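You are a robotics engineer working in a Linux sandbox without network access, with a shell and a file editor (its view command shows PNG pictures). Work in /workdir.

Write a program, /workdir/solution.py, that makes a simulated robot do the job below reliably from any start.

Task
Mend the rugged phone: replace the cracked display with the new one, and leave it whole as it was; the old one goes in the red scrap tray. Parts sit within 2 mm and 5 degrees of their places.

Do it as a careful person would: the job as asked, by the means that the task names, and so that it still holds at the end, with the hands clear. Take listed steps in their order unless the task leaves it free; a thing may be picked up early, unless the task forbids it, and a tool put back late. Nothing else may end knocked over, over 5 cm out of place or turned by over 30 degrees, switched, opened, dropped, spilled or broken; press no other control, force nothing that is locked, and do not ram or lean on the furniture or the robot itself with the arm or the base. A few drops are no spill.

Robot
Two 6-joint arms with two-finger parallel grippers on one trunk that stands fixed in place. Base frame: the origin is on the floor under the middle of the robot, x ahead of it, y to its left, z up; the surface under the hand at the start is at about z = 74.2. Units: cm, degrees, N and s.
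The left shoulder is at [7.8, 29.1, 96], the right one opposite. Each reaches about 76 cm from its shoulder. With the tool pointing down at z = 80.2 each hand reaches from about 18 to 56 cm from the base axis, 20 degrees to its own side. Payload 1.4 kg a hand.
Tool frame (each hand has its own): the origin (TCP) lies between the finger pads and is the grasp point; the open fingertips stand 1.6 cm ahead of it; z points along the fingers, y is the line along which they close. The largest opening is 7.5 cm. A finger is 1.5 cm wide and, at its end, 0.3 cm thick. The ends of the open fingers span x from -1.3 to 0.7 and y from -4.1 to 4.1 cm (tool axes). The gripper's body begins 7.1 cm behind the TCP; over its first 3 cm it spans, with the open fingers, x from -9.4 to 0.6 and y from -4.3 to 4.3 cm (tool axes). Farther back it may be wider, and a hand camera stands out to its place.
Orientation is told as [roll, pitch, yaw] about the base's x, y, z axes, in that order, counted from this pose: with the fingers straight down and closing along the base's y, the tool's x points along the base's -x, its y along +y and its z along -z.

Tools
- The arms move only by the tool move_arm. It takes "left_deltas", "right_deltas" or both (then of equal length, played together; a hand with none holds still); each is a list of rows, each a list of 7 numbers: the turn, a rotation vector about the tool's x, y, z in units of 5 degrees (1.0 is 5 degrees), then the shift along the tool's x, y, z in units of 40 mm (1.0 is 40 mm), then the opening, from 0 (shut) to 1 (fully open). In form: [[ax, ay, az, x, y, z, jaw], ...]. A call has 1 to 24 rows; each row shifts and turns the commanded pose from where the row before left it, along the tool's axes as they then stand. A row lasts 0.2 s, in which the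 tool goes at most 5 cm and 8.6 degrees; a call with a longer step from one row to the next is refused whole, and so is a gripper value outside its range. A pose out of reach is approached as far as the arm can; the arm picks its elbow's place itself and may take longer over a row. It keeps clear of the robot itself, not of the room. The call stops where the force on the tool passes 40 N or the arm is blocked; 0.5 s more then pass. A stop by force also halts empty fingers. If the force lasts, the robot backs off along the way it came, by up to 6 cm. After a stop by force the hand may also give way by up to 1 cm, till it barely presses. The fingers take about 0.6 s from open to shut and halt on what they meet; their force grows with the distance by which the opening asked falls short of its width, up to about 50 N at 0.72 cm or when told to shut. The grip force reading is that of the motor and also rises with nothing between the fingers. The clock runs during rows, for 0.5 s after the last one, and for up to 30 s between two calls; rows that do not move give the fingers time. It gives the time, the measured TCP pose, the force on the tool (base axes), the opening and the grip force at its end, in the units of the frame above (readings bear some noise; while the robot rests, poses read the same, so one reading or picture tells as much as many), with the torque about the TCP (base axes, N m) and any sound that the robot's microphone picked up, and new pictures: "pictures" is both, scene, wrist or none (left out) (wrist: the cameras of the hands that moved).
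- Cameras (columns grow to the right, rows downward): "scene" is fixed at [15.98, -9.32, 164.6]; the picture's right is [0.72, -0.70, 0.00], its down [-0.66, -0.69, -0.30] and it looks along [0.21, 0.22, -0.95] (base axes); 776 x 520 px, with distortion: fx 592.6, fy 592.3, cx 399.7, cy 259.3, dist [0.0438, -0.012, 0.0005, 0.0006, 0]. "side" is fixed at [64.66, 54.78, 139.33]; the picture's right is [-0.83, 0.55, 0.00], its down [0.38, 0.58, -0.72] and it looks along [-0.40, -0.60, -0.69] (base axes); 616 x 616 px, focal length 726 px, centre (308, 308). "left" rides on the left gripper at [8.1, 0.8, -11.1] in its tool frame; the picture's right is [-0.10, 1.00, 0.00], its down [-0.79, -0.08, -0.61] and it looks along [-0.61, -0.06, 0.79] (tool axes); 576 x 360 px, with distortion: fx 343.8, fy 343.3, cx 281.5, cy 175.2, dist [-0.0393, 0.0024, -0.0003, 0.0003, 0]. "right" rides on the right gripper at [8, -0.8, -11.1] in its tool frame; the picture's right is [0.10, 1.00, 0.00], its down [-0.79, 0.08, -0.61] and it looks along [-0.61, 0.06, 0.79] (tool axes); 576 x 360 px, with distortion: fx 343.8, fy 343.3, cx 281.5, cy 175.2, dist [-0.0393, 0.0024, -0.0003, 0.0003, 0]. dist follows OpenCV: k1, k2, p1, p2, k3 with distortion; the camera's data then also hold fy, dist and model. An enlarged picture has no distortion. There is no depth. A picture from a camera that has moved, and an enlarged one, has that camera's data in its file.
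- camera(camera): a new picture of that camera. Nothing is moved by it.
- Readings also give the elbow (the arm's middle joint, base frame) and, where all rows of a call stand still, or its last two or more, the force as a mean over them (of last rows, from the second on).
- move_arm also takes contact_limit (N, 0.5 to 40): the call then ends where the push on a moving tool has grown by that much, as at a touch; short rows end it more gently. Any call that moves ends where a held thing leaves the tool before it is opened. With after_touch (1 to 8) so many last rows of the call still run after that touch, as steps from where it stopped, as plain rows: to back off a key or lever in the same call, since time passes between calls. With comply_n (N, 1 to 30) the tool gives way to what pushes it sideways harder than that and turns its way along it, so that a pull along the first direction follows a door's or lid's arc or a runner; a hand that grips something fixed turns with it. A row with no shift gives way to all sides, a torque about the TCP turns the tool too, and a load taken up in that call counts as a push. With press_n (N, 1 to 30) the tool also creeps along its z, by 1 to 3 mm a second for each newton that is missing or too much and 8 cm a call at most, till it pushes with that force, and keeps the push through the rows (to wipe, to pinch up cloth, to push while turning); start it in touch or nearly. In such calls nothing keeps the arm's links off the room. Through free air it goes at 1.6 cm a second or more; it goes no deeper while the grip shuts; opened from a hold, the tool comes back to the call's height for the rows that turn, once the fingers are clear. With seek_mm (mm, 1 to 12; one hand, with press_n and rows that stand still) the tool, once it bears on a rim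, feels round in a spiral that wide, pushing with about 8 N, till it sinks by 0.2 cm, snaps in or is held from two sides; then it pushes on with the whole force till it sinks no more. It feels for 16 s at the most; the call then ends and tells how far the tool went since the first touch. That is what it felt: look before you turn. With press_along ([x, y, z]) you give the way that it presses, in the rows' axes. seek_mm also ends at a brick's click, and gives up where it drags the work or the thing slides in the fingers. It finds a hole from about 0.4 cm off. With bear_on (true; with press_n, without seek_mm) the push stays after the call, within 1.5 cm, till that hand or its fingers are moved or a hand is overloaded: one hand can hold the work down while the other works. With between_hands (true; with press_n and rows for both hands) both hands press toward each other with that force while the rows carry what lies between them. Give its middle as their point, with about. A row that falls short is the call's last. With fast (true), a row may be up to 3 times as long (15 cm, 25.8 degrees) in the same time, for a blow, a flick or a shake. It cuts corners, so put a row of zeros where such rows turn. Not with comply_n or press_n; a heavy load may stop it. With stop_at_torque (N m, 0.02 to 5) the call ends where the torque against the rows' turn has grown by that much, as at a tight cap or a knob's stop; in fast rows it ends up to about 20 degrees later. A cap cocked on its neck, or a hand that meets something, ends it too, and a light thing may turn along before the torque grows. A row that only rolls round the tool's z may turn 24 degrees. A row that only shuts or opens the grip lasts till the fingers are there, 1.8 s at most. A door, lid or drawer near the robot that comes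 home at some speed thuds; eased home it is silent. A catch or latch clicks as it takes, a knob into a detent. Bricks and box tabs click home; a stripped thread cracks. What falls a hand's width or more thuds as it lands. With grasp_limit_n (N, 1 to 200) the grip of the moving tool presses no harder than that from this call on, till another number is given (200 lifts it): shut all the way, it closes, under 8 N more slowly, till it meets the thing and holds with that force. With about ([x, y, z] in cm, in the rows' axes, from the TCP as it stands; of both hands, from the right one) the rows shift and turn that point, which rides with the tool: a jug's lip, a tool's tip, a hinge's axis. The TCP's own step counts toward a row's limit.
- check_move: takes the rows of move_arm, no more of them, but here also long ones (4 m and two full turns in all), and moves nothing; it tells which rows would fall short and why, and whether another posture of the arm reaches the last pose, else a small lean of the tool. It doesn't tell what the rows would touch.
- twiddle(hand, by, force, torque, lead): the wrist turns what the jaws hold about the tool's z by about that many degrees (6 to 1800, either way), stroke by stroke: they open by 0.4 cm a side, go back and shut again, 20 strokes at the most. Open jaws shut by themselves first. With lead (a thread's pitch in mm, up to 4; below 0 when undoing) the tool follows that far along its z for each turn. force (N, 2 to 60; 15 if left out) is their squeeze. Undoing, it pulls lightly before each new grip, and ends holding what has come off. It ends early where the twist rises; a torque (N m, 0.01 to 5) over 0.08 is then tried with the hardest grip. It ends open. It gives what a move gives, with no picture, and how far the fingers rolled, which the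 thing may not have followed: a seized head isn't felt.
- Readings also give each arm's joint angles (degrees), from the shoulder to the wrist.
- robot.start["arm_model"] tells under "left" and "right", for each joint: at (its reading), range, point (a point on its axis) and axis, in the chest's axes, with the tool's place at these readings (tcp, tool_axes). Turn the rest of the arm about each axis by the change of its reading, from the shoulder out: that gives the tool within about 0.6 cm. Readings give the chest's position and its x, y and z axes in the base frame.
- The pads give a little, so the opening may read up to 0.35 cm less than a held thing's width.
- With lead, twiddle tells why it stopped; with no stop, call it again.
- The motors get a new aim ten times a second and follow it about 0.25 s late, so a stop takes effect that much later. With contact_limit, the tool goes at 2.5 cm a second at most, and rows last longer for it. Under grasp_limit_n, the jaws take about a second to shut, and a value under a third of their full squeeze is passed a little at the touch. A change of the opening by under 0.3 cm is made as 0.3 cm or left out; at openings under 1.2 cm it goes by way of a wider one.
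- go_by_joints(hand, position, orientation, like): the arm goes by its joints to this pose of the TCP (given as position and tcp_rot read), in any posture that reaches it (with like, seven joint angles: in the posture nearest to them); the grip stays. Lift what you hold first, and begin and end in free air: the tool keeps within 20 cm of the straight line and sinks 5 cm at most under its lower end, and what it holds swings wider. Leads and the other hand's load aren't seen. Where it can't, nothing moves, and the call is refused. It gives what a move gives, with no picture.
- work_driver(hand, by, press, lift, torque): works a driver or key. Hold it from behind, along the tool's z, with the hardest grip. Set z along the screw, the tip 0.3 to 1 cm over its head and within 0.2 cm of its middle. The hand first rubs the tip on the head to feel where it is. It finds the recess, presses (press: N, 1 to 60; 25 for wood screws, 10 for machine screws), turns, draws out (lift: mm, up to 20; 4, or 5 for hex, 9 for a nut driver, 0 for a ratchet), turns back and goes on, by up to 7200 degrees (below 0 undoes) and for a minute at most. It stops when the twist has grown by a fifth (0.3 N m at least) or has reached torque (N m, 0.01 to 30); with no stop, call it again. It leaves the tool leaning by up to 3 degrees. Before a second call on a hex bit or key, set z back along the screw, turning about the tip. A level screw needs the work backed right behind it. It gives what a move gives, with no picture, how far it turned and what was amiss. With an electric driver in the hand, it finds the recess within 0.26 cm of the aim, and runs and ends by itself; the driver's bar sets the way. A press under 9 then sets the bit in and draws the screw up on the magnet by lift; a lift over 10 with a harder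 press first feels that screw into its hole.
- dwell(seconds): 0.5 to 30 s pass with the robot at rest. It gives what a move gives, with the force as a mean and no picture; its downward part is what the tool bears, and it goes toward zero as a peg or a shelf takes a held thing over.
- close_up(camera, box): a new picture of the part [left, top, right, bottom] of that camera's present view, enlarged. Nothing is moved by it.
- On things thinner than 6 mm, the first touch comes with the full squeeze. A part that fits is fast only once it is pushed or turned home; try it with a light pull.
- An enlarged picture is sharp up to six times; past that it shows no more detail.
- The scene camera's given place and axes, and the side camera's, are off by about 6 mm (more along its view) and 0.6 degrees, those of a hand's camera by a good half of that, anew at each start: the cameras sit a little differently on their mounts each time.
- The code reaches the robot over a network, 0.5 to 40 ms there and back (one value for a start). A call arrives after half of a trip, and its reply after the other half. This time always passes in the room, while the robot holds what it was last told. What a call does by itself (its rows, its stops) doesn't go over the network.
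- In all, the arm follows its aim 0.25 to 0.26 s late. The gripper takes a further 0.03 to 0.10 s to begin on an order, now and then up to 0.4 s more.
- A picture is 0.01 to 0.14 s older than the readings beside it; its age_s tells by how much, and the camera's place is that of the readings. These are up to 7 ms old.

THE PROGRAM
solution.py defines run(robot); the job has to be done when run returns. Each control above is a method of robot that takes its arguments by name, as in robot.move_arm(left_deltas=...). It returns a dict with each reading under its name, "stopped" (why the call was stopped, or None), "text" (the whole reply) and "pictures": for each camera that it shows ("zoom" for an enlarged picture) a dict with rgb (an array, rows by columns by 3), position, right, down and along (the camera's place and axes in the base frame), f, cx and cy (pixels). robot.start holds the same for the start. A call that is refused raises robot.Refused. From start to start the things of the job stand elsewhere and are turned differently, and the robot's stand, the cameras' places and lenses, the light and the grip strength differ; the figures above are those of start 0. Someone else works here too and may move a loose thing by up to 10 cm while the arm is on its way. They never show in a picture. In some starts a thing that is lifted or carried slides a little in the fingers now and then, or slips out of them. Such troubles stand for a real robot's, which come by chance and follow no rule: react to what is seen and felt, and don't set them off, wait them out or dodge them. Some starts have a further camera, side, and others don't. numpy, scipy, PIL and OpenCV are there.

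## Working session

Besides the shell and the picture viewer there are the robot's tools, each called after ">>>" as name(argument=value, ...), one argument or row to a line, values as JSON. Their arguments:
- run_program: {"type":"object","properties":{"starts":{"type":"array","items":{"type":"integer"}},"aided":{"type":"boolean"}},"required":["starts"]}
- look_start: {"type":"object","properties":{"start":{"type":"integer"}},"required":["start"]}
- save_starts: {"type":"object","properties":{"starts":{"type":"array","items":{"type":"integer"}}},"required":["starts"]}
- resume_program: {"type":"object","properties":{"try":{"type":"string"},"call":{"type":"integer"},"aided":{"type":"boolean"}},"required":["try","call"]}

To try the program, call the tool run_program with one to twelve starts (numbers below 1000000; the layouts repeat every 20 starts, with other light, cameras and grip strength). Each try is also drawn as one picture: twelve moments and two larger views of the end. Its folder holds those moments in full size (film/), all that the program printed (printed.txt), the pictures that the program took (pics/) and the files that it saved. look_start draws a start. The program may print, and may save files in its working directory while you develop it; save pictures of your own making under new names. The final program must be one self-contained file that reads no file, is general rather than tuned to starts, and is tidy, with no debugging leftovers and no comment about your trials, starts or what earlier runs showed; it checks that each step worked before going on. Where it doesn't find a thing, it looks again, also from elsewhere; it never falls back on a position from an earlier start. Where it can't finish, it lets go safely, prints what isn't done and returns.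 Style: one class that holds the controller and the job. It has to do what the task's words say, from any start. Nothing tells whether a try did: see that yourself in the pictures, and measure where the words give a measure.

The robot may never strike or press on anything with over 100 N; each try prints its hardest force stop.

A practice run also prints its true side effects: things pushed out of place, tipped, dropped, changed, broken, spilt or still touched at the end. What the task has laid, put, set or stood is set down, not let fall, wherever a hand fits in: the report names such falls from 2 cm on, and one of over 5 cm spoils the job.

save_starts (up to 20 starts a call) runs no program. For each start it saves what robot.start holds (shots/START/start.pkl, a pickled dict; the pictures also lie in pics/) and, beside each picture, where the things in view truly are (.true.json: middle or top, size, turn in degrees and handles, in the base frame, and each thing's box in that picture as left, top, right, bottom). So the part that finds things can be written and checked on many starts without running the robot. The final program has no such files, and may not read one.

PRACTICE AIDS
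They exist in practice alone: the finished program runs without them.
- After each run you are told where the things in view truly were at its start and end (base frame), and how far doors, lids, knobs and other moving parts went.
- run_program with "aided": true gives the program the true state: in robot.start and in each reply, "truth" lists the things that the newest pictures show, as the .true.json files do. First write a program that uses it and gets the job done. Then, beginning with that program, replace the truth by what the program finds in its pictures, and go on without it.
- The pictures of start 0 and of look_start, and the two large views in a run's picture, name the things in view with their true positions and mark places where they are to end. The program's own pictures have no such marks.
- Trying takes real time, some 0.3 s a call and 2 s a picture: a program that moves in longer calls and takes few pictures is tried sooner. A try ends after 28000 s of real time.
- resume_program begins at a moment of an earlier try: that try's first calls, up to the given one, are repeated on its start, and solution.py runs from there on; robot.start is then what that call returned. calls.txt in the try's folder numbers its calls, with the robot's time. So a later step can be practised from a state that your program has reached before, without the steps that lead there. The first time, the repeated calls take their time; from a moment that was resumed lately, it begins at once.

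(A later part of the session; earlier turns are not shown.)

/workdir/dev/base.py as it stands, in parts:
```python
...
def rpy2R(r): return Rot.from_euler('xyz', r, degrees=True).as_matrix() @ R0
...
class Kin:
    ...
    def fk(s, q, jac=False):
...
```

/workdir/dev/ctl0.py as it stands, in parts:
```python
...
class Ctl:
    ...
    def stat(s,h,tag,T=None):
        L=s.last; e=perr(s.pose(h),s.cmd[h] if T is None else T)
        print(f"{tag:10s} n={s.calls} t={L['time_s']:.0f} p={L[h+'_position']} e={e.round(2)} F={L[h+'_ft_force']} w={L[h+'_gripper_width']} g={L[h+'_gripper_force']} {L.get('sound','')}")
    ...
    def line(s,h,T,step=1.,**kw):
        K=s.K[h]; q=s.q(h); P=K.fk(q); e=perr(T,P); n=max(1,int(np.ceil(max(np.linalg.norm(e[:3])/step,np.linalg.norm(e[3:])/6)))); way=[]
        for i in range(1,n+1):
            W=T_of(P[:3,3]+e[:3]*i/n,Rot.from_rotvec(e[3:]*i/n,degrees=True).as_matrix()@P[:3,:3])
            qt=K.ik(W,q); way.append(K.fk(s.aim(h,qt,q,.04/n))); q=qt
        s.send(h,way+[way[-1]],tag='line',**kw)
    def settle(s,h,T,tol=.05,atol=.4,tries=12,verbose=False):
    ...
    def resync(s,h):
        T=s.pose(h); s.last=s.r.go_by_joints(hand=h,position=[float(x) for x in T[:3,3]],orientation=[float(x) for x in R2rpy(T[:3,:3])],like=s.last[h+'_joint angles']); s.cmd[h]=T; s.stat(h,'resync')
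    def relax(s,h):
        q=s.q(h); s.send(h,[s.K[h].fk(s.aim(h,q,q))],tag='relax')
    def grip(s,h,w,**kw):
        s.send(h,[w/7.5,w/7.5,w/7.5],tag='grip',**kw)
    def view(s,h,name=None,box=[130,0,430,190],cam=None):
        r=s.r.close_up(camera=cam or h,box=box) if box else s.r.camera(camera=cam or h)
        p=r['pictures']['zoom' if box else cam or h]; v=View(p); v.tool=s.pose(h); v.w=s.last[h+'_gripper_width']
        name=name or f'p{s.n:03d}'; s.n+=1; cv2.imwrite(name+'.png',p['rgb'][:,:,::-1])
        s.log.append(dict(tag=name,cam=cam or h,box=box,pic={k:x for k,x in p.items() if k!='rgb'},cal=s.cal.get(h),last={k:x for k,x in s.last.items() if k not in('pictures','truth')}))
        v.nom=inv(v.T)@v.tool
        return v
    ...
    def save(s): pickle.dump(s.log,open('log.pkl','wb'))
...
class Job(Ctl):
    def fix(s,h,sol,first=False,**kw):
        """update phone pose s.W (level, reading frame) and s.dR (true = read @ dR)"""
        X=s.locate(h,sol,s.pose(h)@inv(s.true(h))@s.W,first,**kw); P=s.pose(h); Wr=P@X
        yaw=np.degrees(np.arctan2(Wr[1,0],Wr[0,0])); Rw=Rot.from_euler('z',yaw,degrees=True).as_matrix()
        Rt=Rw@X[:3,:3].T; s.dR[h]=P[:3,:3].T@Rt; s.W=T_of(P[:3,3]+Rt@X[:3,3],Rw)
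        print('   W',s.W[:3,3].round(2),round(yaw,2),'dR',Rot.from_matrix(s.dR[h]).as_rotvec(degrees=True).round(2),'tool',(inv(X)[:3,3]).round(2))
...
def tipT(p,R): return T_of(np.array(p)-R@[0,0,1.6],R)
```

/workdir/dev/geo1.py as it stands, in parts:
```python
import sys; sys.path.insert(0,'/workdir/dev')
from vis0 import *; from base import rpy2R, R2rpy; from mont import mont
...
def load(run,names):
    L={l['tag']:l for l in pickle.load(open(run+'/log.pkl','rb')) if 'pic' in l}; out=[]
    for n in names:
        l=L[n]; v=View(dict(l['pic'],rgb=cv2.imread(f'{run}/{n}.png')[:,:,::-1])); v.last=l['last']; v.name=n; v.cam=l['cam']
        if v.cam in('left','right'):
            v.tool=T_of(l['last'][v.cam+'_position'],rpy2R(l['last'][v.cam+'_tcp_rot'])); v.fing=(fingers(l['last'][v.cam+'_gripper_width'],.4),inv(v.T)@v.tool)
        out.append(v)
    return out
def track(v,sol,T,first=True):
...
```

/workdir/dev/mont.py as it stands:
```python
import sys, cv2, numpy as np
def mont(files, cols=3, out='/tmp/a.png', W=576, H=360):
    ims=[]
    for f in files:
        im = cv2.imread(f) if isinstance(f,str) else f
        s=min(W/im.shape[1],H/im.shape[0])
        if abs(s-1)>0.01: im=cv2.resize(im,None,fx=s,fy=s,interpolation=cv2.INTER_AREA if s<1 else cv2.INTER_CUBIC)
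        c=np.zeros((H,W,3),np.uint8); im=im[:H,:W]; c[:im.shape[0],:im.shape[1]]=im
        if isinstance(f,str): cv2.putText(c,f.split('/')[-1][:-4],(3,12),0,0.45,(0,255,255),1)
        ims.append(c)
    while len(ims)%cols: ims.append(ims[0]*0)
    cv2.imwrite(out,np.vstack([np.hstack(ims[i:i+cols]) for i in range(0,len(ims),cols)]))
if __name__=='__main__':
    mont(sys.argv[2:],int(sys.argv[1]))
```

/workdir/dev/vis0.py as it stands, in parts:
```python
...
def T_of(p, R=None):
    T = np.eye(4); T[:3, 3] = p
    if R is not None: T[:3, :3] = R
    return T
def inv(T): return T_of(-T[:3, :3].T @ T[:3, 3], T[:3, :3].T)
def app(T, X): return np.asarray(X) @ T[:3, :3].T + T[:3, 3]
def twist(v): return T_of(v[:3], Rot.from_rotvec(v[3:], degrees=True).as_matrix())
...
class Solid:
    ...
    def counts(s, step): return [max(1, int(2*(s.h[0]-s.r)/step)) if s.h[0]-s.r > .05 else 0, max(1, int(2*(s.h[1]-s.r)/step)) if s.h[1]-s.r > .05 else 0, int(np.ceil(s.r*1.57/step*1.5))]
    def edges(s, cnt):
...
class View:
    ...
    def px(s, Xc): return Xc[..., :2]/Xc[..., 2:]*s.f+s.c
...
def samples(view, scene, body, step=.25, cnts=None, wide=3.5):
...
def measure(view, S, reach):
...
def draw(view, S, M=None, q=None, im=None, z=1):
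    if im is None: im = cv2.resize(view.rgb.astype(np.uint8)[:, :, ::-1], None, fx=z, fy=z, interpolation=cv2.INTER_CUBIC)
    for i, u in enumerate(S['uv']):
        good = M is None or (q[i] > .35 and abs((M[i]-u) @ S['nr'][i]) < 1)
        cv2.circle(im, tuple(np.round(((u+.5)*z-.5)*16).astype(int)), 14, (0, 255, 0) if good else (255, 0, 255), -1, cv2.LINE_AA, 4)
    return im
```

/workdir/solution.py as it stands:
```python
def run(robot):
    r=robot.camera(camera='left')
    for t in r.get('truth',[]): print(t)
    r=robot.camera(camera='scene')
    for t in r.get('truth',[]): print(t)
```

View /tmp/a.png

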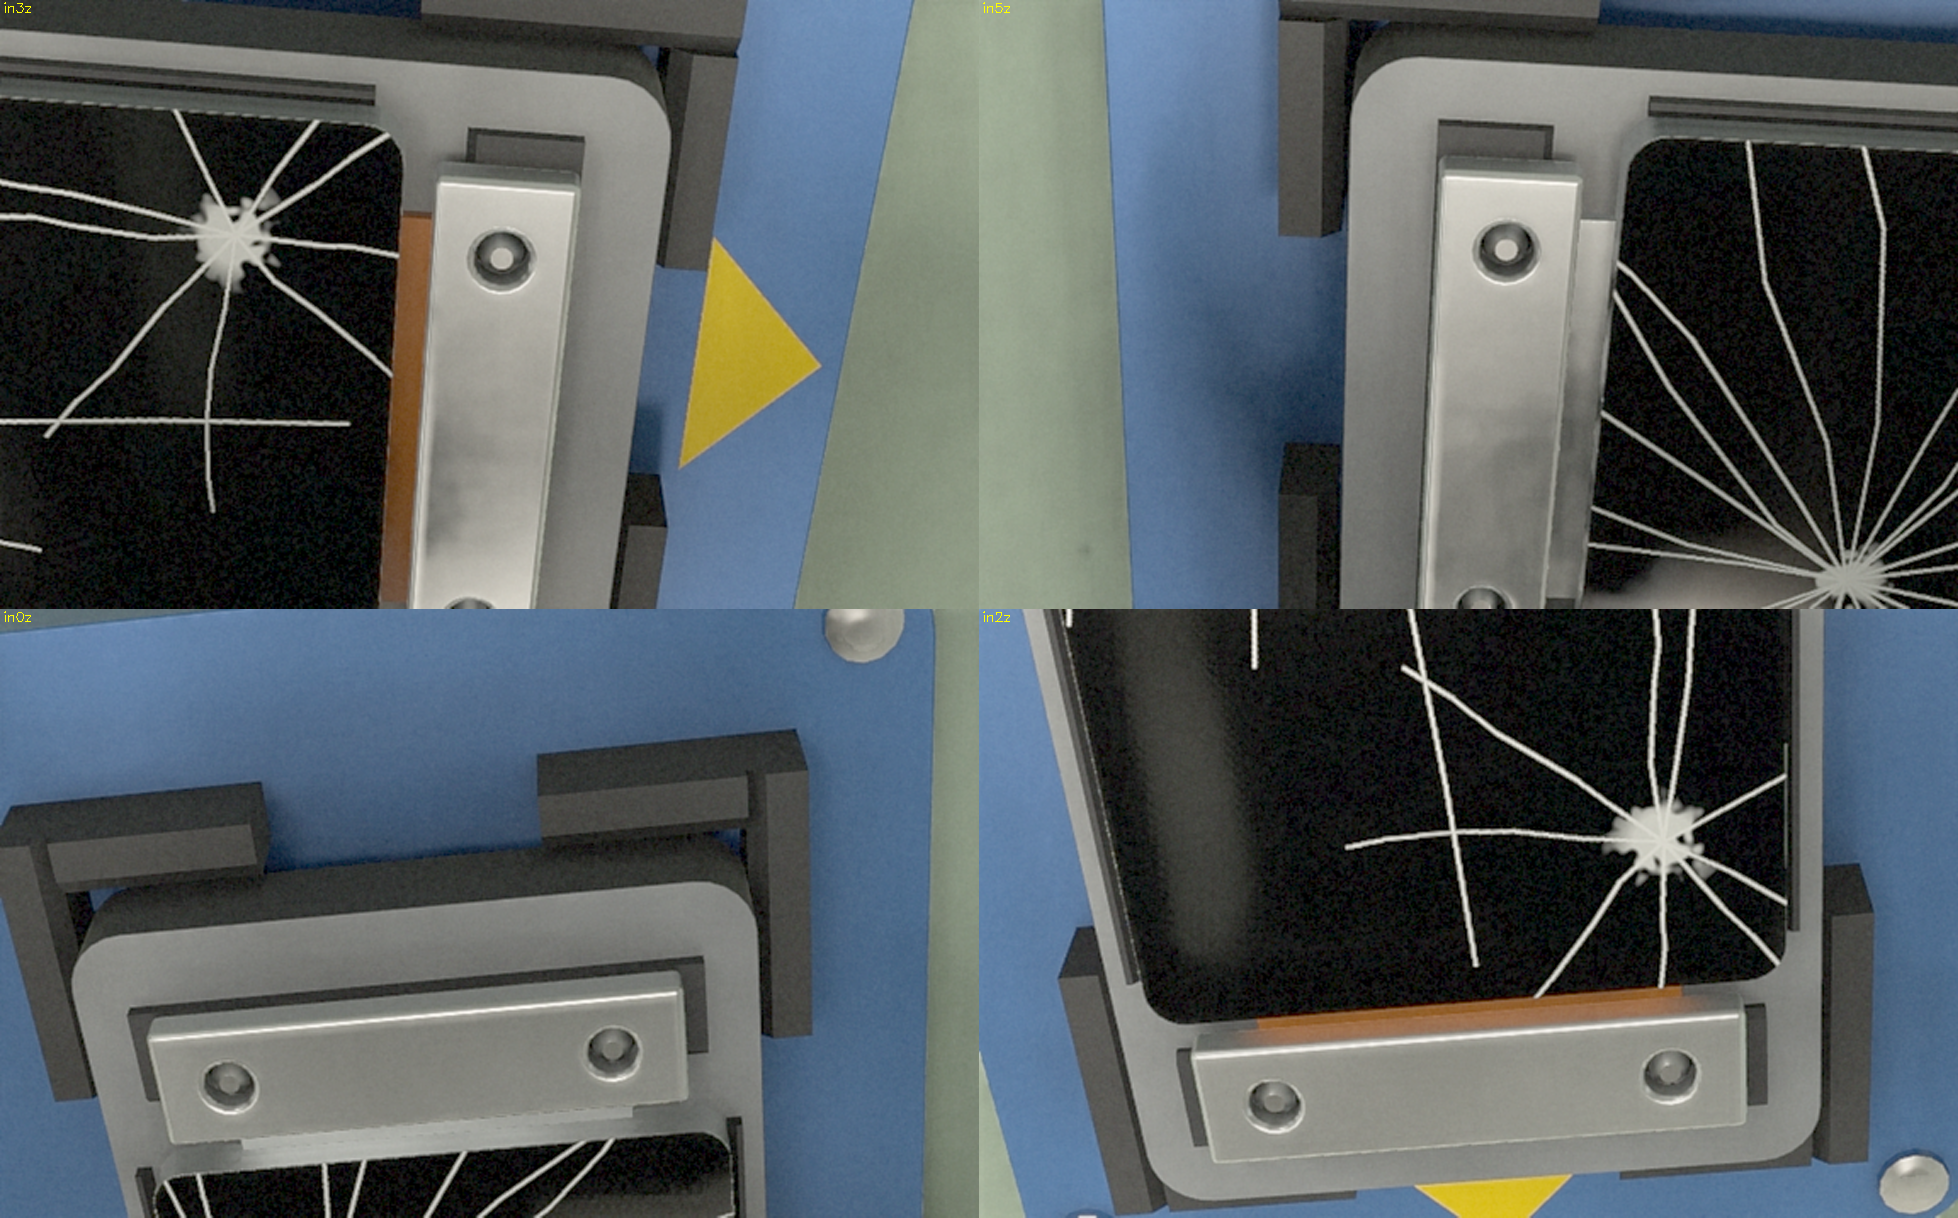

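```bash
cd /workdir; cat > dev/geo2.py <<'EOF'
import sys; sys.path.insert(0,'/workdir/dev')
from vis0 import *; from base import rpy2R, R2rpy; from mont import mont
from geo1 import load
import pickle
from scipy.optimize import least_squares
np.set_printoptions(precision=2,suppress=True,linewidth=150)
V={v.name:v for v in load('/workdir/runs/020_start15',[f'in{i}{z}' for i in range(7) for z in('','z')])}
# hand-picked points (in the 1.7x montage) for a first triangulation
G=dict(px=9.2,py=4.55,pz=.73,pr=.81,bx=7.2,by=2.85,bz=2.4,br=.6,bz0=1.4,dx=5.2,dy=2.5,dz=2.9,dr=.4,kx0=5.45,kx1=6.55,ky=2.2,kz=2.9,ax0=5.7,ax1=6.5,ay=2.5,az=2.5,rx=4.9,ry=2.7,rz=2.5,cx=7.77,cy=3.39,cx0=5.78,cz=1.7,cy0=1.4,ty=1.7)
def model(g):
    S=[Solid('blue',(-g['px'],g['px']),(-g['py'],g['py']),(0,g['pz']),g['pr']),
       Solid('black',(-g['bx'],g['bx']),(-g['by'],g['by']),(g['bz0'],g['bz']-.02),g['br']),
       Solid('body',(-g['bx'],g['bx']),(-g['by'],g['by']),(g['bz']-.02,g['bz']),g['br']),
       Solid('black',(-5,5),(-2,2),(.5,1.5),track=False),
       Solid('body',(-g['dx'],g['dx']),(-g['dy'],g['dy']),(2.4,g['dz']-.02),g['dr'],track=False),
       Solid('glass',(-g['dx'],g['dx']),(-g['dy'],g['dy']),(g['dz']-.02,g['dz']),g['dr']),
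       Solid('orange',(5,5.65),(-g['ty'],g['ty']),(2.4,2.5))]
    for s in (1,-1):
        S+=[Solid('metal',(s*g['kx0'],s*g['kx1']),(-g['ky'],g['ky']),(2.5,g['kz'])),Solid('black',(s*g['ax0'],s*g['ax1']),(-g['ay'],g['ay']),(2.4,g['az'])),Solid('black',(-g['rx'],g['rx']),(s*2.55,s*g['ry']),(2.4,g['rz']))]
        for t in (1,-1):
            S+=[Solid('black',(s*g['cx0'],s*g['cx']),(t*2.95,t*g['cy']),(g['pz'],g['cz'])),Solid('black',(s*7.3,s*g['cx']),(t*g['cy0'],t*g['cy']),(g['pz'],g['cz'])),Solid('metal',(s*8.3,s*8.9),(t*3.65,t*4.25),(.8,.95),.3,track=False)]
    return S
from geo1 import track
V=list(V.values()); W=T_of([38,4.5,74.2]); Ts=[inv(v.T)@W for v in V]
for i in range(0,len(V),2):
    Ts[i]=Ts[i+1]=track(V[i],model(G),Ts[i])[0]
free=[k for k in G if k not in('bx','by','bz')]
for rnd in range(4):
    sol=model(G); R=[track(v,sol,T,False) for v,T in zip(V,Ts)]
    cn=[s.counts(.25) for s in sol]; T0=[R[i][0] for i in range(0,len(V),2)]
    def res(x):
        g=dict(G,**dict(zip(free,x))); X=np.concatenate([s.edges(c)[0] for s,c in zip(model(g),cn) if s.track]); o=[]
        for i,(v,(T,S,M,q)) in enumerate(zip(V,R)):
            o.append(((v.px(app(T0[i//2]@twist(x[len(free)+6*(i//2):][:6]),X[S['idx']]))-M)*S['nr']).sum(1)*(q>.4))
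        return np.concatenate(o+[(x[:len(free)]-[G[k] for k in free])*2])
    s=least_squares(res,np.r_[[G[k] for k in free],np.zeros(3*len(V))],loss='cauchy',f_scale=.6,max_nfev=12)
    G.update(zip(free,s.x)); Ts=[T0[i//2]@twist(s.x[len(free)+6*(i//2):][:6]) for i in range(len(V))]
    print({k:round(float(a),3) for k,a in G.items()},np.median(np.abs(s.fun)))
ims=[]
for v,T in zip(V,Ts):
    S=samples(v,[(model(G),T),v.fing],0); M,q=measure(v,S,3); ims.append(draw(v,S,M,q))
pickle.dump(Ts,open('/tmp/Ts.pkl','wb'))
mont([ims[i] for i in(0,1,4,5,6,7,10,11,13)])
EOF
rm -f /tmp/a.png; time python3 dev/geo2.py
```

```text
{'px': 9.212, 'py': 4.558, 'pz': 0.754, 'pr': 0.838, 'bx': 7.2, 'by': 2.85, 'bz': 2.4, 'br': 0.504, 'bz0': 1.366, 'dx': 5.177, 'dy': 2.493, 'dz': 2.848, 'dr': 0.299, 'kx0': 5.463, 'kx1': 6.509, 'ky': 2.174, 'kz': 2.912, 'ax0': 5.681, 'ax1': 9.645, 'ay': -2.342, 'az': 2.422, 'rx': 4.973, 'ry': 2.664, 'rz': 2.533, 'cx': 7.748, 'cy': 3.381, 'cx0': 5.747, 'cz': 1.731, 'cy0': 1.307, 'ty': 1.738} 0.3829448532665107
{'px': 9.215, 'py': 4.557, 'pz': 0.756, 'pr': 0.827, 'bx': 7.2, 'by': 2.85, 'bz': 2.4, 'br': 0.483, 'bz0': 1.162, 'dx': 5.191, 'dy': 2.508, 'dz': 2.885, 'dr': 0.291, 'kx0': 5.491, 'kx1': 6.512, 'ky': 2.178, 'kz': 2.89, 'ax0': 5.68, 'ax1': 9.644, 'ay': -2.407, 'az': 2.399, 'rx': 4.995, 'ry': 2.663, 'rz': 2.539, 'cx': 7.731, 'cy': 3.375, 'cx0': 5.745, 'cz': 1.761, 'cy0': 1.307, 'ty': 1.733} 0.27036811906073865
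{'px': 9.185, 'py': 4.538, 'pz': 0.834, 'pr': 0.813, 'bx': 7.2, 'by': 2.85, 'bz': 2.4, 'br': 0.489, 'bz0': 1.066, 'dx': 5.182, 'dy': 2.504, 'dz': 2.874, 'dr': 0.291, 'kx0': 5.486, 'kx1': 6.509, 'ky': 2.193, 'kz': 2.89, 'ax0': 5.68, 'ax1': 9.644, 'ay': -2.407, 'az': 2.399, 'rx': 4.976, 'ry': 2.663, 'rz': 2.549, 'cx': 7.707, 'cy': 3.374, 'cx0': 5.642, 'cz': 1.788, 'cy0': 1.284, 'ty': 1.736} 0.29611487390544156
{'px': 9.183, 'py': 4.538, 'pz': 0.836, 'pr': 0.813, 'bx': 7.2, 'by': 2.85, 'bz': 2.4, 'br': 0.489, 'bz0': 1.06, 'dx': 5.181, 'dy': 2.504, 'dz': 2.873, 'dr': 0.291, 'kx0': 5.486, 'kx1': 6.508, 'ky': 2.193, 'kz': 2.891, 'ax0': 5.68, 'ax1': 9.644, 'ay': -2.407, 'az': 2.399, 'rx': 4.974, 'ry': 2.663, 'rz': 2.551, 'cx': 7.704, 'cy': 3.374, 'cx0': 5.103, 'cz': 1.793, 'cy0': 1.262, 'ty': 1.735} 0.29455282263413857
real	0m22.460s
user	0m26.557s
sys	0m0.104s
```

View /tmp/a.png

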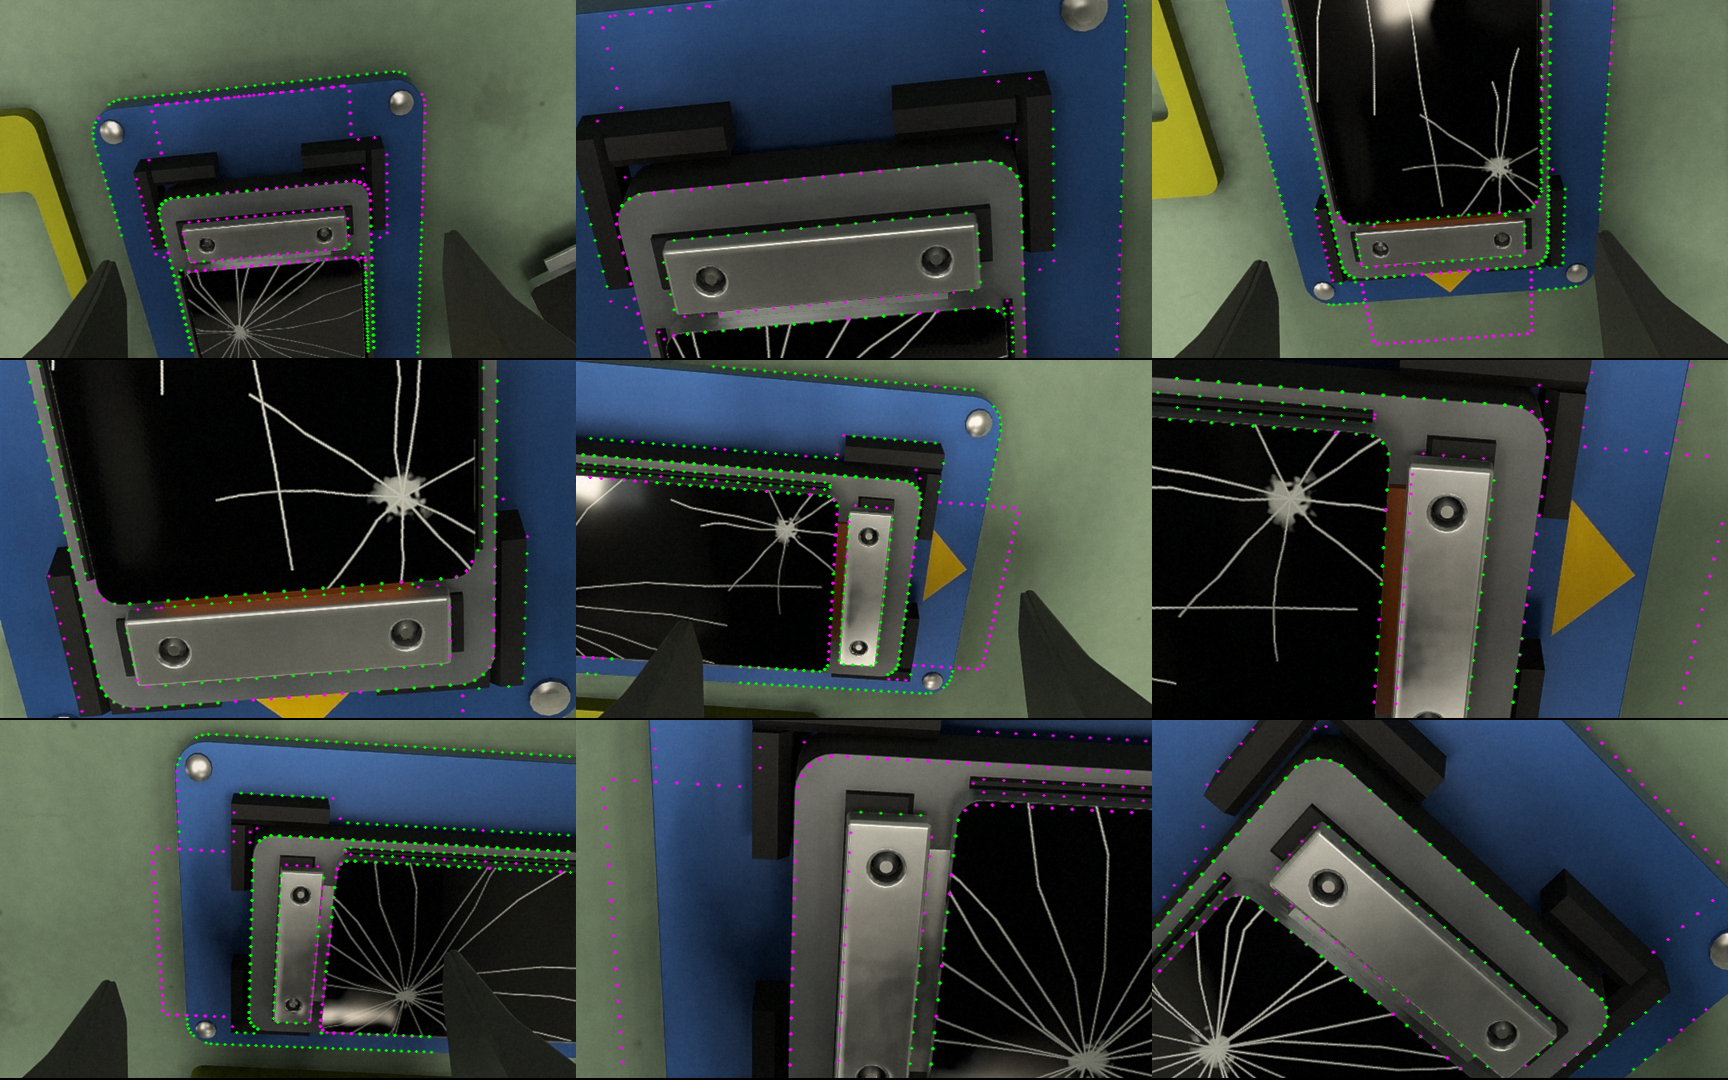

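```bash
cd /workdir; cat > dev/res.py <<'EOF'
def inner(parts):
    S=[Solid('blue',(-9.2,9.2),(-4.55,4.55),(0,.78),.82),
       Solid('black',(-7.2,7.2),(-2.85,2.85),(1.4,2.38),.49),
       Solid('body',(-7.2,7.2),(-2.85,2.85),(2.38,2.4),.49),
       Solid('black',(-5,5),(-2,2),(.5,1.5),track=False)]
    if 'display' in parts: S+=[Solid('body',(-5.19,5.19),(-2.5,2.5),(2.4,2.86),.3,track=False),Solid('glass',(-5.19,5.19),(-2.5,2.5),(2.86,2.88),.3),Solid('orange',(5,5.65),(-1.74,1.74),(2.4,2.5)),Solid('metal',(-5.65,-5),(-1.74,1.74),(2.4,2.5),track=False)]
    else: S+=[Solid('finger',(-5.6,5.6),(-2.4,2.4),(2.4,2.42),track=False)]
    for s in (1,-1):
        if ('far' if s>0 else 'near') in parts: S+=[Solid('metal',(s*5.48,s*6.52),(-2.19,2.19),(2.5,2.89))]
        S+=[Solid('black',(s*5.68,s*6.52),(-2.5,2.5),(2.4,2.5)),Solid('black',(-4.98,4.98),(s*2.55,s*2.665),(2.4,2.55))]
        for t in (1,-1):
            S+=[Solid('black',(s*5.75,s*7.74),(t*2.95,t*3.38),(.78,1.75)),Solid('black',(s*7.3,s*7.74),(t*1.3,t*3.38),(.78,1.75)),Solid('metal',(s*8.3,s*8.9),(t*3.65,t*4.25),(.8,.95),.3,track=False)]
    return S
def resumed(robot,W):
    st=pickle.load(open('/workdir/shots/15/start.pkl','rb'))
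    class R:
        start=dict(st,**{k:v for k,v in robot.start.items() if k!='pictures'})
        def __getattr__(s,k): return getattr(robot,k)
    s=Job(R()); s.dR={k:np.eye(3) for k in s.K}; s.W=T_of(W)
    s.cal['left']=[l['cal'] for l in pickle.load(open('/workdir/runs/020_start15/log.pkl','rb')) if l.get('cal') is not None][-1]
    return s
KP=np.array([80,80,80,10,10,10.])
def push(s,h,q,w):
    T,J=s.K[h].fk(q,True); return s.K[h].fk(q+np.degrees(J[:3].T@w*(180/np.pi)/100/KP))
EOF
cat > dev/e22.py <<'EOF'
def run(robot):
    print([k for k in robot.start])
    s=resumed(robot,[38.1,4.8,74.25])
    try: go(s,'left')
    finally: s.save()
def pick(s,h,name,sol,x,z,w,pitch=0,F=20):
    R=rpy2R([0,pitch,0]); at=lambda dz,x=x,y=0: s.W@tipT([x,y,z+dz],R)@T_of([0,0,0],s.dR[h].T)
    s.line(h,at(4),2); s.grip(h,w); s.line(h,at(3),2); s.fix(h,sol,True,name=name+'_a')
    s.line(h,at(1.)); s.settle(h,at(1.),.1,tries=3); s.fix(h,sol,name=name+'_b'); s.settle(h,at(1.),.1,tries=4)
    s.line(h,at(0),.5); s.settle(h,at(0),.06,tries=8); s.stat(h,'down',at(0)); s.fix(h,sol,name=name+'_c')
    s.relax(h); s.grip(h,0,grasp_limit_n=F); s.stat(h,'shut',at(0)); s.view(h,name+'_d')
    s.line(h,at(.8),.5); s.stat(h,'up',at(.8)); s.view(h,name+'_e')
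    return at
def park(s,h,name,at,park,low,w):
    s.line(h,at(4)); s.line(h,at(4,*park),3); s.line(h,at(1-low,*park)); s.view(h,name+'_p0')
    s.line(h,at(-low,*park),.5); s.stat(h,'park',at(-low,*park)); s.view(h,name+'_p1')
    s.grip(h,w); s.line(h,at(4,*park)); s.view(h,name+'_p3')
def go(s,h):
    s.resync(h); s.line(h,s.at(h,(6,0,9)),2)
    at=pick(s,h,'far',inner(['far','near','display']),6,2.6,5.6); park(s,h,'far',at,(-8,9),2.5,5.6)
    at=pick(s,h,'near',inner(['near','display']),-6,2.6,5.6); park(s,h,'near',at,(-11,9),2.5,5.6)
    at=pick(s,h,'disp',inner(['display']),0,2.65,6.2); park(s,h,'disp',at,(-10,-9),2.4,6.2)
    k=0; s.grip(h,7.5)
    for p,r in(((-6,0,7),(0,0,0)),((0,0,7),(0,0,0)),((5,0,6.5),(0,0,0)),((6,0,6.5),(0,0,-80)),((0,0,7),(0,0,-80)),((-6,0,6.5),(0,0,-80))):
        s.line(h,s.at(h,p,r),3); s.view(h,f'in{k}'); s.view(h,f'in{k}z',box=[200,50,360,150]); k+=1
EOF
cat dev/base.py dev/vis0.py dev/ctl0.py dev/res.py dev/e22.py > solution.py
```

```text
(no output)
```

>>> resume_program(
  try="020_start15",
  call=137,
)

```text
start 15: the program ran to its end; ended at 252 s after 111 calls; force stops 0; side effects: none; picture: runs/022_start15/film.png
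truly, at the start (base frame, cm): rugged phone body middle [38.0, 4.5, 76.3], turned -90.0 degrees; new display middle [38.8, 16.9, 75.5], turned -63.0 degrees; phone bezel middle [38.0, 4.5, 77.0], turned -90.0 degrees; orange bumper middle [44.6, 4.5, 77.1], turned -90.0 degrees; grey bumper middle [31.4, 4.5, 77.1], turned -90.0 degrees; cracked display middle [38.0, 4.5, 76.8], turned -90.0 degrees; scrap top [38.0, -18.0, 74.6], turned -90.0 degrees; red scrap tray middle [38.0, -18.0, 75.4], turned -90.0 degrees; purple cloth middle [36.8, -43.2, 75.5], its own corners [[40.0, -36.5, 74.2], [33.7, -41.9, 74.1], [31.2, -53.6, 74.1], [47.6, -42.1, 74.1]], 25% lying open; screen rest middle [38.8, 16.9, 74.7], turned -66.0 degrees; leaflet middle [69.7, 0.6, 87.5], turned -88.0 degrees
truly, at the end (base frame, cm): rugged phone body middle [38.0, 4.5, 76.3], turned -90.0 degrees; new display middle [38.8, 16.9, 75.5], turned -63.0 degrees; display bracket middle [29.9, 13.7, 74.4], turned -94.0 degrees; display bracket middle [26.7, 13.7, 74.4], turned -91.0 degrees; phone bezel middle [35.9, -4.7, 74.5], turned -91.0 degrees; orange bumper middle [26.1, 23.2, 74.9], turned -90.0 degrees; grey bumper middle [40.3, 26.5, 74.9], turned -90.0 degrees; cracked display middle [27.6, -4.3, 75.0], turned -90.0 degrees; scrap top [38.0, -18.0, 74.6], turned -90.0 degrees; red scrap tray middle [38.0, -18.0, 75.4], turned -90.0 degrees; purple cloth middle [36.8, -43.2, 75.5], its own corners [[40.0, -36.5, 74.2], [33.7, -41.9, 74.1], [31.2, -53.6, 74.1], [47.6, -42.1, 74.1]], 25% lying open; leaflet middle [69.7, 0.6, 87.5], turned -88.0 degrees
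s', 'arm_model']
resync     n=0 t=150 p=[44.07, 4.83, 80.56] e=[ 0.03  0.04 -0.05  0.1   0.02 -0.1 ] F=[0.9, 0.2, 0.4] w=7.49 g=0.2 
   locate good 320 of 379
   W [38.29  5.05 74.11] -0.73 dR [-0.09 -1.81 -0.  ] tool [ 5.83 -0.1   7.36]
   locate good 294 of 345
   W [38.17  4.95 74.14] -0.76 dR [-0.31 -1.92 -0.  ] tool [6.13 0.14 5.18]
down       n=14 t=167 p=[44.18, 4.91, 78.36] e=[ 0.01  0.04  0.02  0.11 -0.02  0.06] F=[-1.4, 1.3, 0.3] w=5.62 g=0.1 
   locate good 213 of 260
   W [38.13  4.88 74.16] -0.87 dR [-0.23 -1.79  0.  ] tool [6.05 0.12 4.2 ]
shut       n=16 t=174 p=[44.2, 4.89, 78.42] e=[ 0.07  0.1   0.06 -0.17  0.11  0.18] F=[0.4, 0.0, 0.5] w=4.46 g=16.4 
up         n=17 t=175 p=[44.09, 4.79, 78.66] e=[-0.04 -0.   -0.5   0.03  0.21  0.37] F=[-0.1, -0.2, -0.8] w=4.32 g=15.7 
park       n=21 t=182 p=[30.11, 14.01, 76.02] e=[-0.16  0.01  0.16  0.03  0.11 -0.03] F=[-2.9, 1.9, 2.1] w=4.32 g=16.5 
   locate good 367 of 403
   W [38.08  4.71 74.15] -0.81 dR [ 0.3  -1.27  0.01] tool [-5.84  0.36  7.38]
   locate good 295 of 331
   W [38.02  4.68 74.18] -0.91 dR [ 0.28 -1.28 -0.  ] tool [-5.93  0.12  5.24]
down       n=33 t=196 p=[31.97, 4.82, 78.43] e=[-0.05  0.04  0.05  0.02  0.12  0.01] F=[-1.5, 2.1, 1.3] w=5.62 g=0.0 
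   locate good 233 of 288
   W [37.99  4.65 74.2 ] -0.89 dR [ 0.43 -1.23 -0.  ] tool [-6.02  0.08  4.23]
shut       n=35 t=199 p=[31.98, 4.82, 78.46] e=[-0.01  0.08  0.06 -0.23  0.17 -0.01] F=[0.3, 0.6, -0.1] w=4.32 g=15.9 
up         n=36 t=201 p=[31.9, 4.87, 78.76] e=[-0.09  0.13 -0.44  0.27  0.36 -0.13] F=[0.2, 1.0, -3.5] w=4.32 g=16.2 
park       n=40 t=207 p=[26.73, 14.05, 75.86] e=[-0.4   0.23 -0.04  0.38  0.66 -0.13] F=[-0.4, -0.8, 2.4] w=4.32 g=16.2 
   locate good 319 of 334
   W [38.05  4.86 74.16] -0.71 dR [-0.57 -0.86 -0.01] tool [-0.07 -0.14  7.51]
   locate good 293 of 314
   W [38.15  4.92 74.15] -0.59 dR [-0.42 -1.07  0.01] tool [-0.16 -0.1   5.28]
down       n=58 t=228 p=[38.15, 4.9, 78.37] e=[-0.   -0.02 -0.03  0.02  0.02  0.19] F=[0.2, -0.6, -0.8] w=6.19 g=0.1 
   locate good 258 of 288
   W [38.19  4.9  74.22] -0.51 dR [-0.37 -1.06  0.  ] tool [-0.04 -0.    4.15]
shut       n=60 t=230 p=[38.12, 4.86, 78.34] e=[-0.07 -0.04 -0.13 -0.03  0.04  0.01] F=[-0.8, 0.2, 0.1] w=5.29 g=16.0 
up         n=61 t=232 p=[38.11, 4.96, 78.84] e=[-0.08  0.06 -0.43  0.28  0.54  0.01] F=[-2.0, 0.2, -1.1] w=4.93 g=16.0 
park       n=65 t=238 p=[27.76, -3.82, 76.73] e=[-0.35  0.19  0.66  0.48  0.34 -0.1 ] F=[0.0, -0.4, 7.2] w=4.9 g=16.4
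```

```bash
cd /workdir/runs/022_start15; rm -f /tmp/a.png; python3 ../../dev/mont.py 3 far_c.png far_d.png far_e.png far_p1.png far_p3.png disp_c.png disp_d.png disp_e.png disp_p3.png in0.png in1.png in2.png in3z.png in4.png in5z.png
```

```text
(no output)
```

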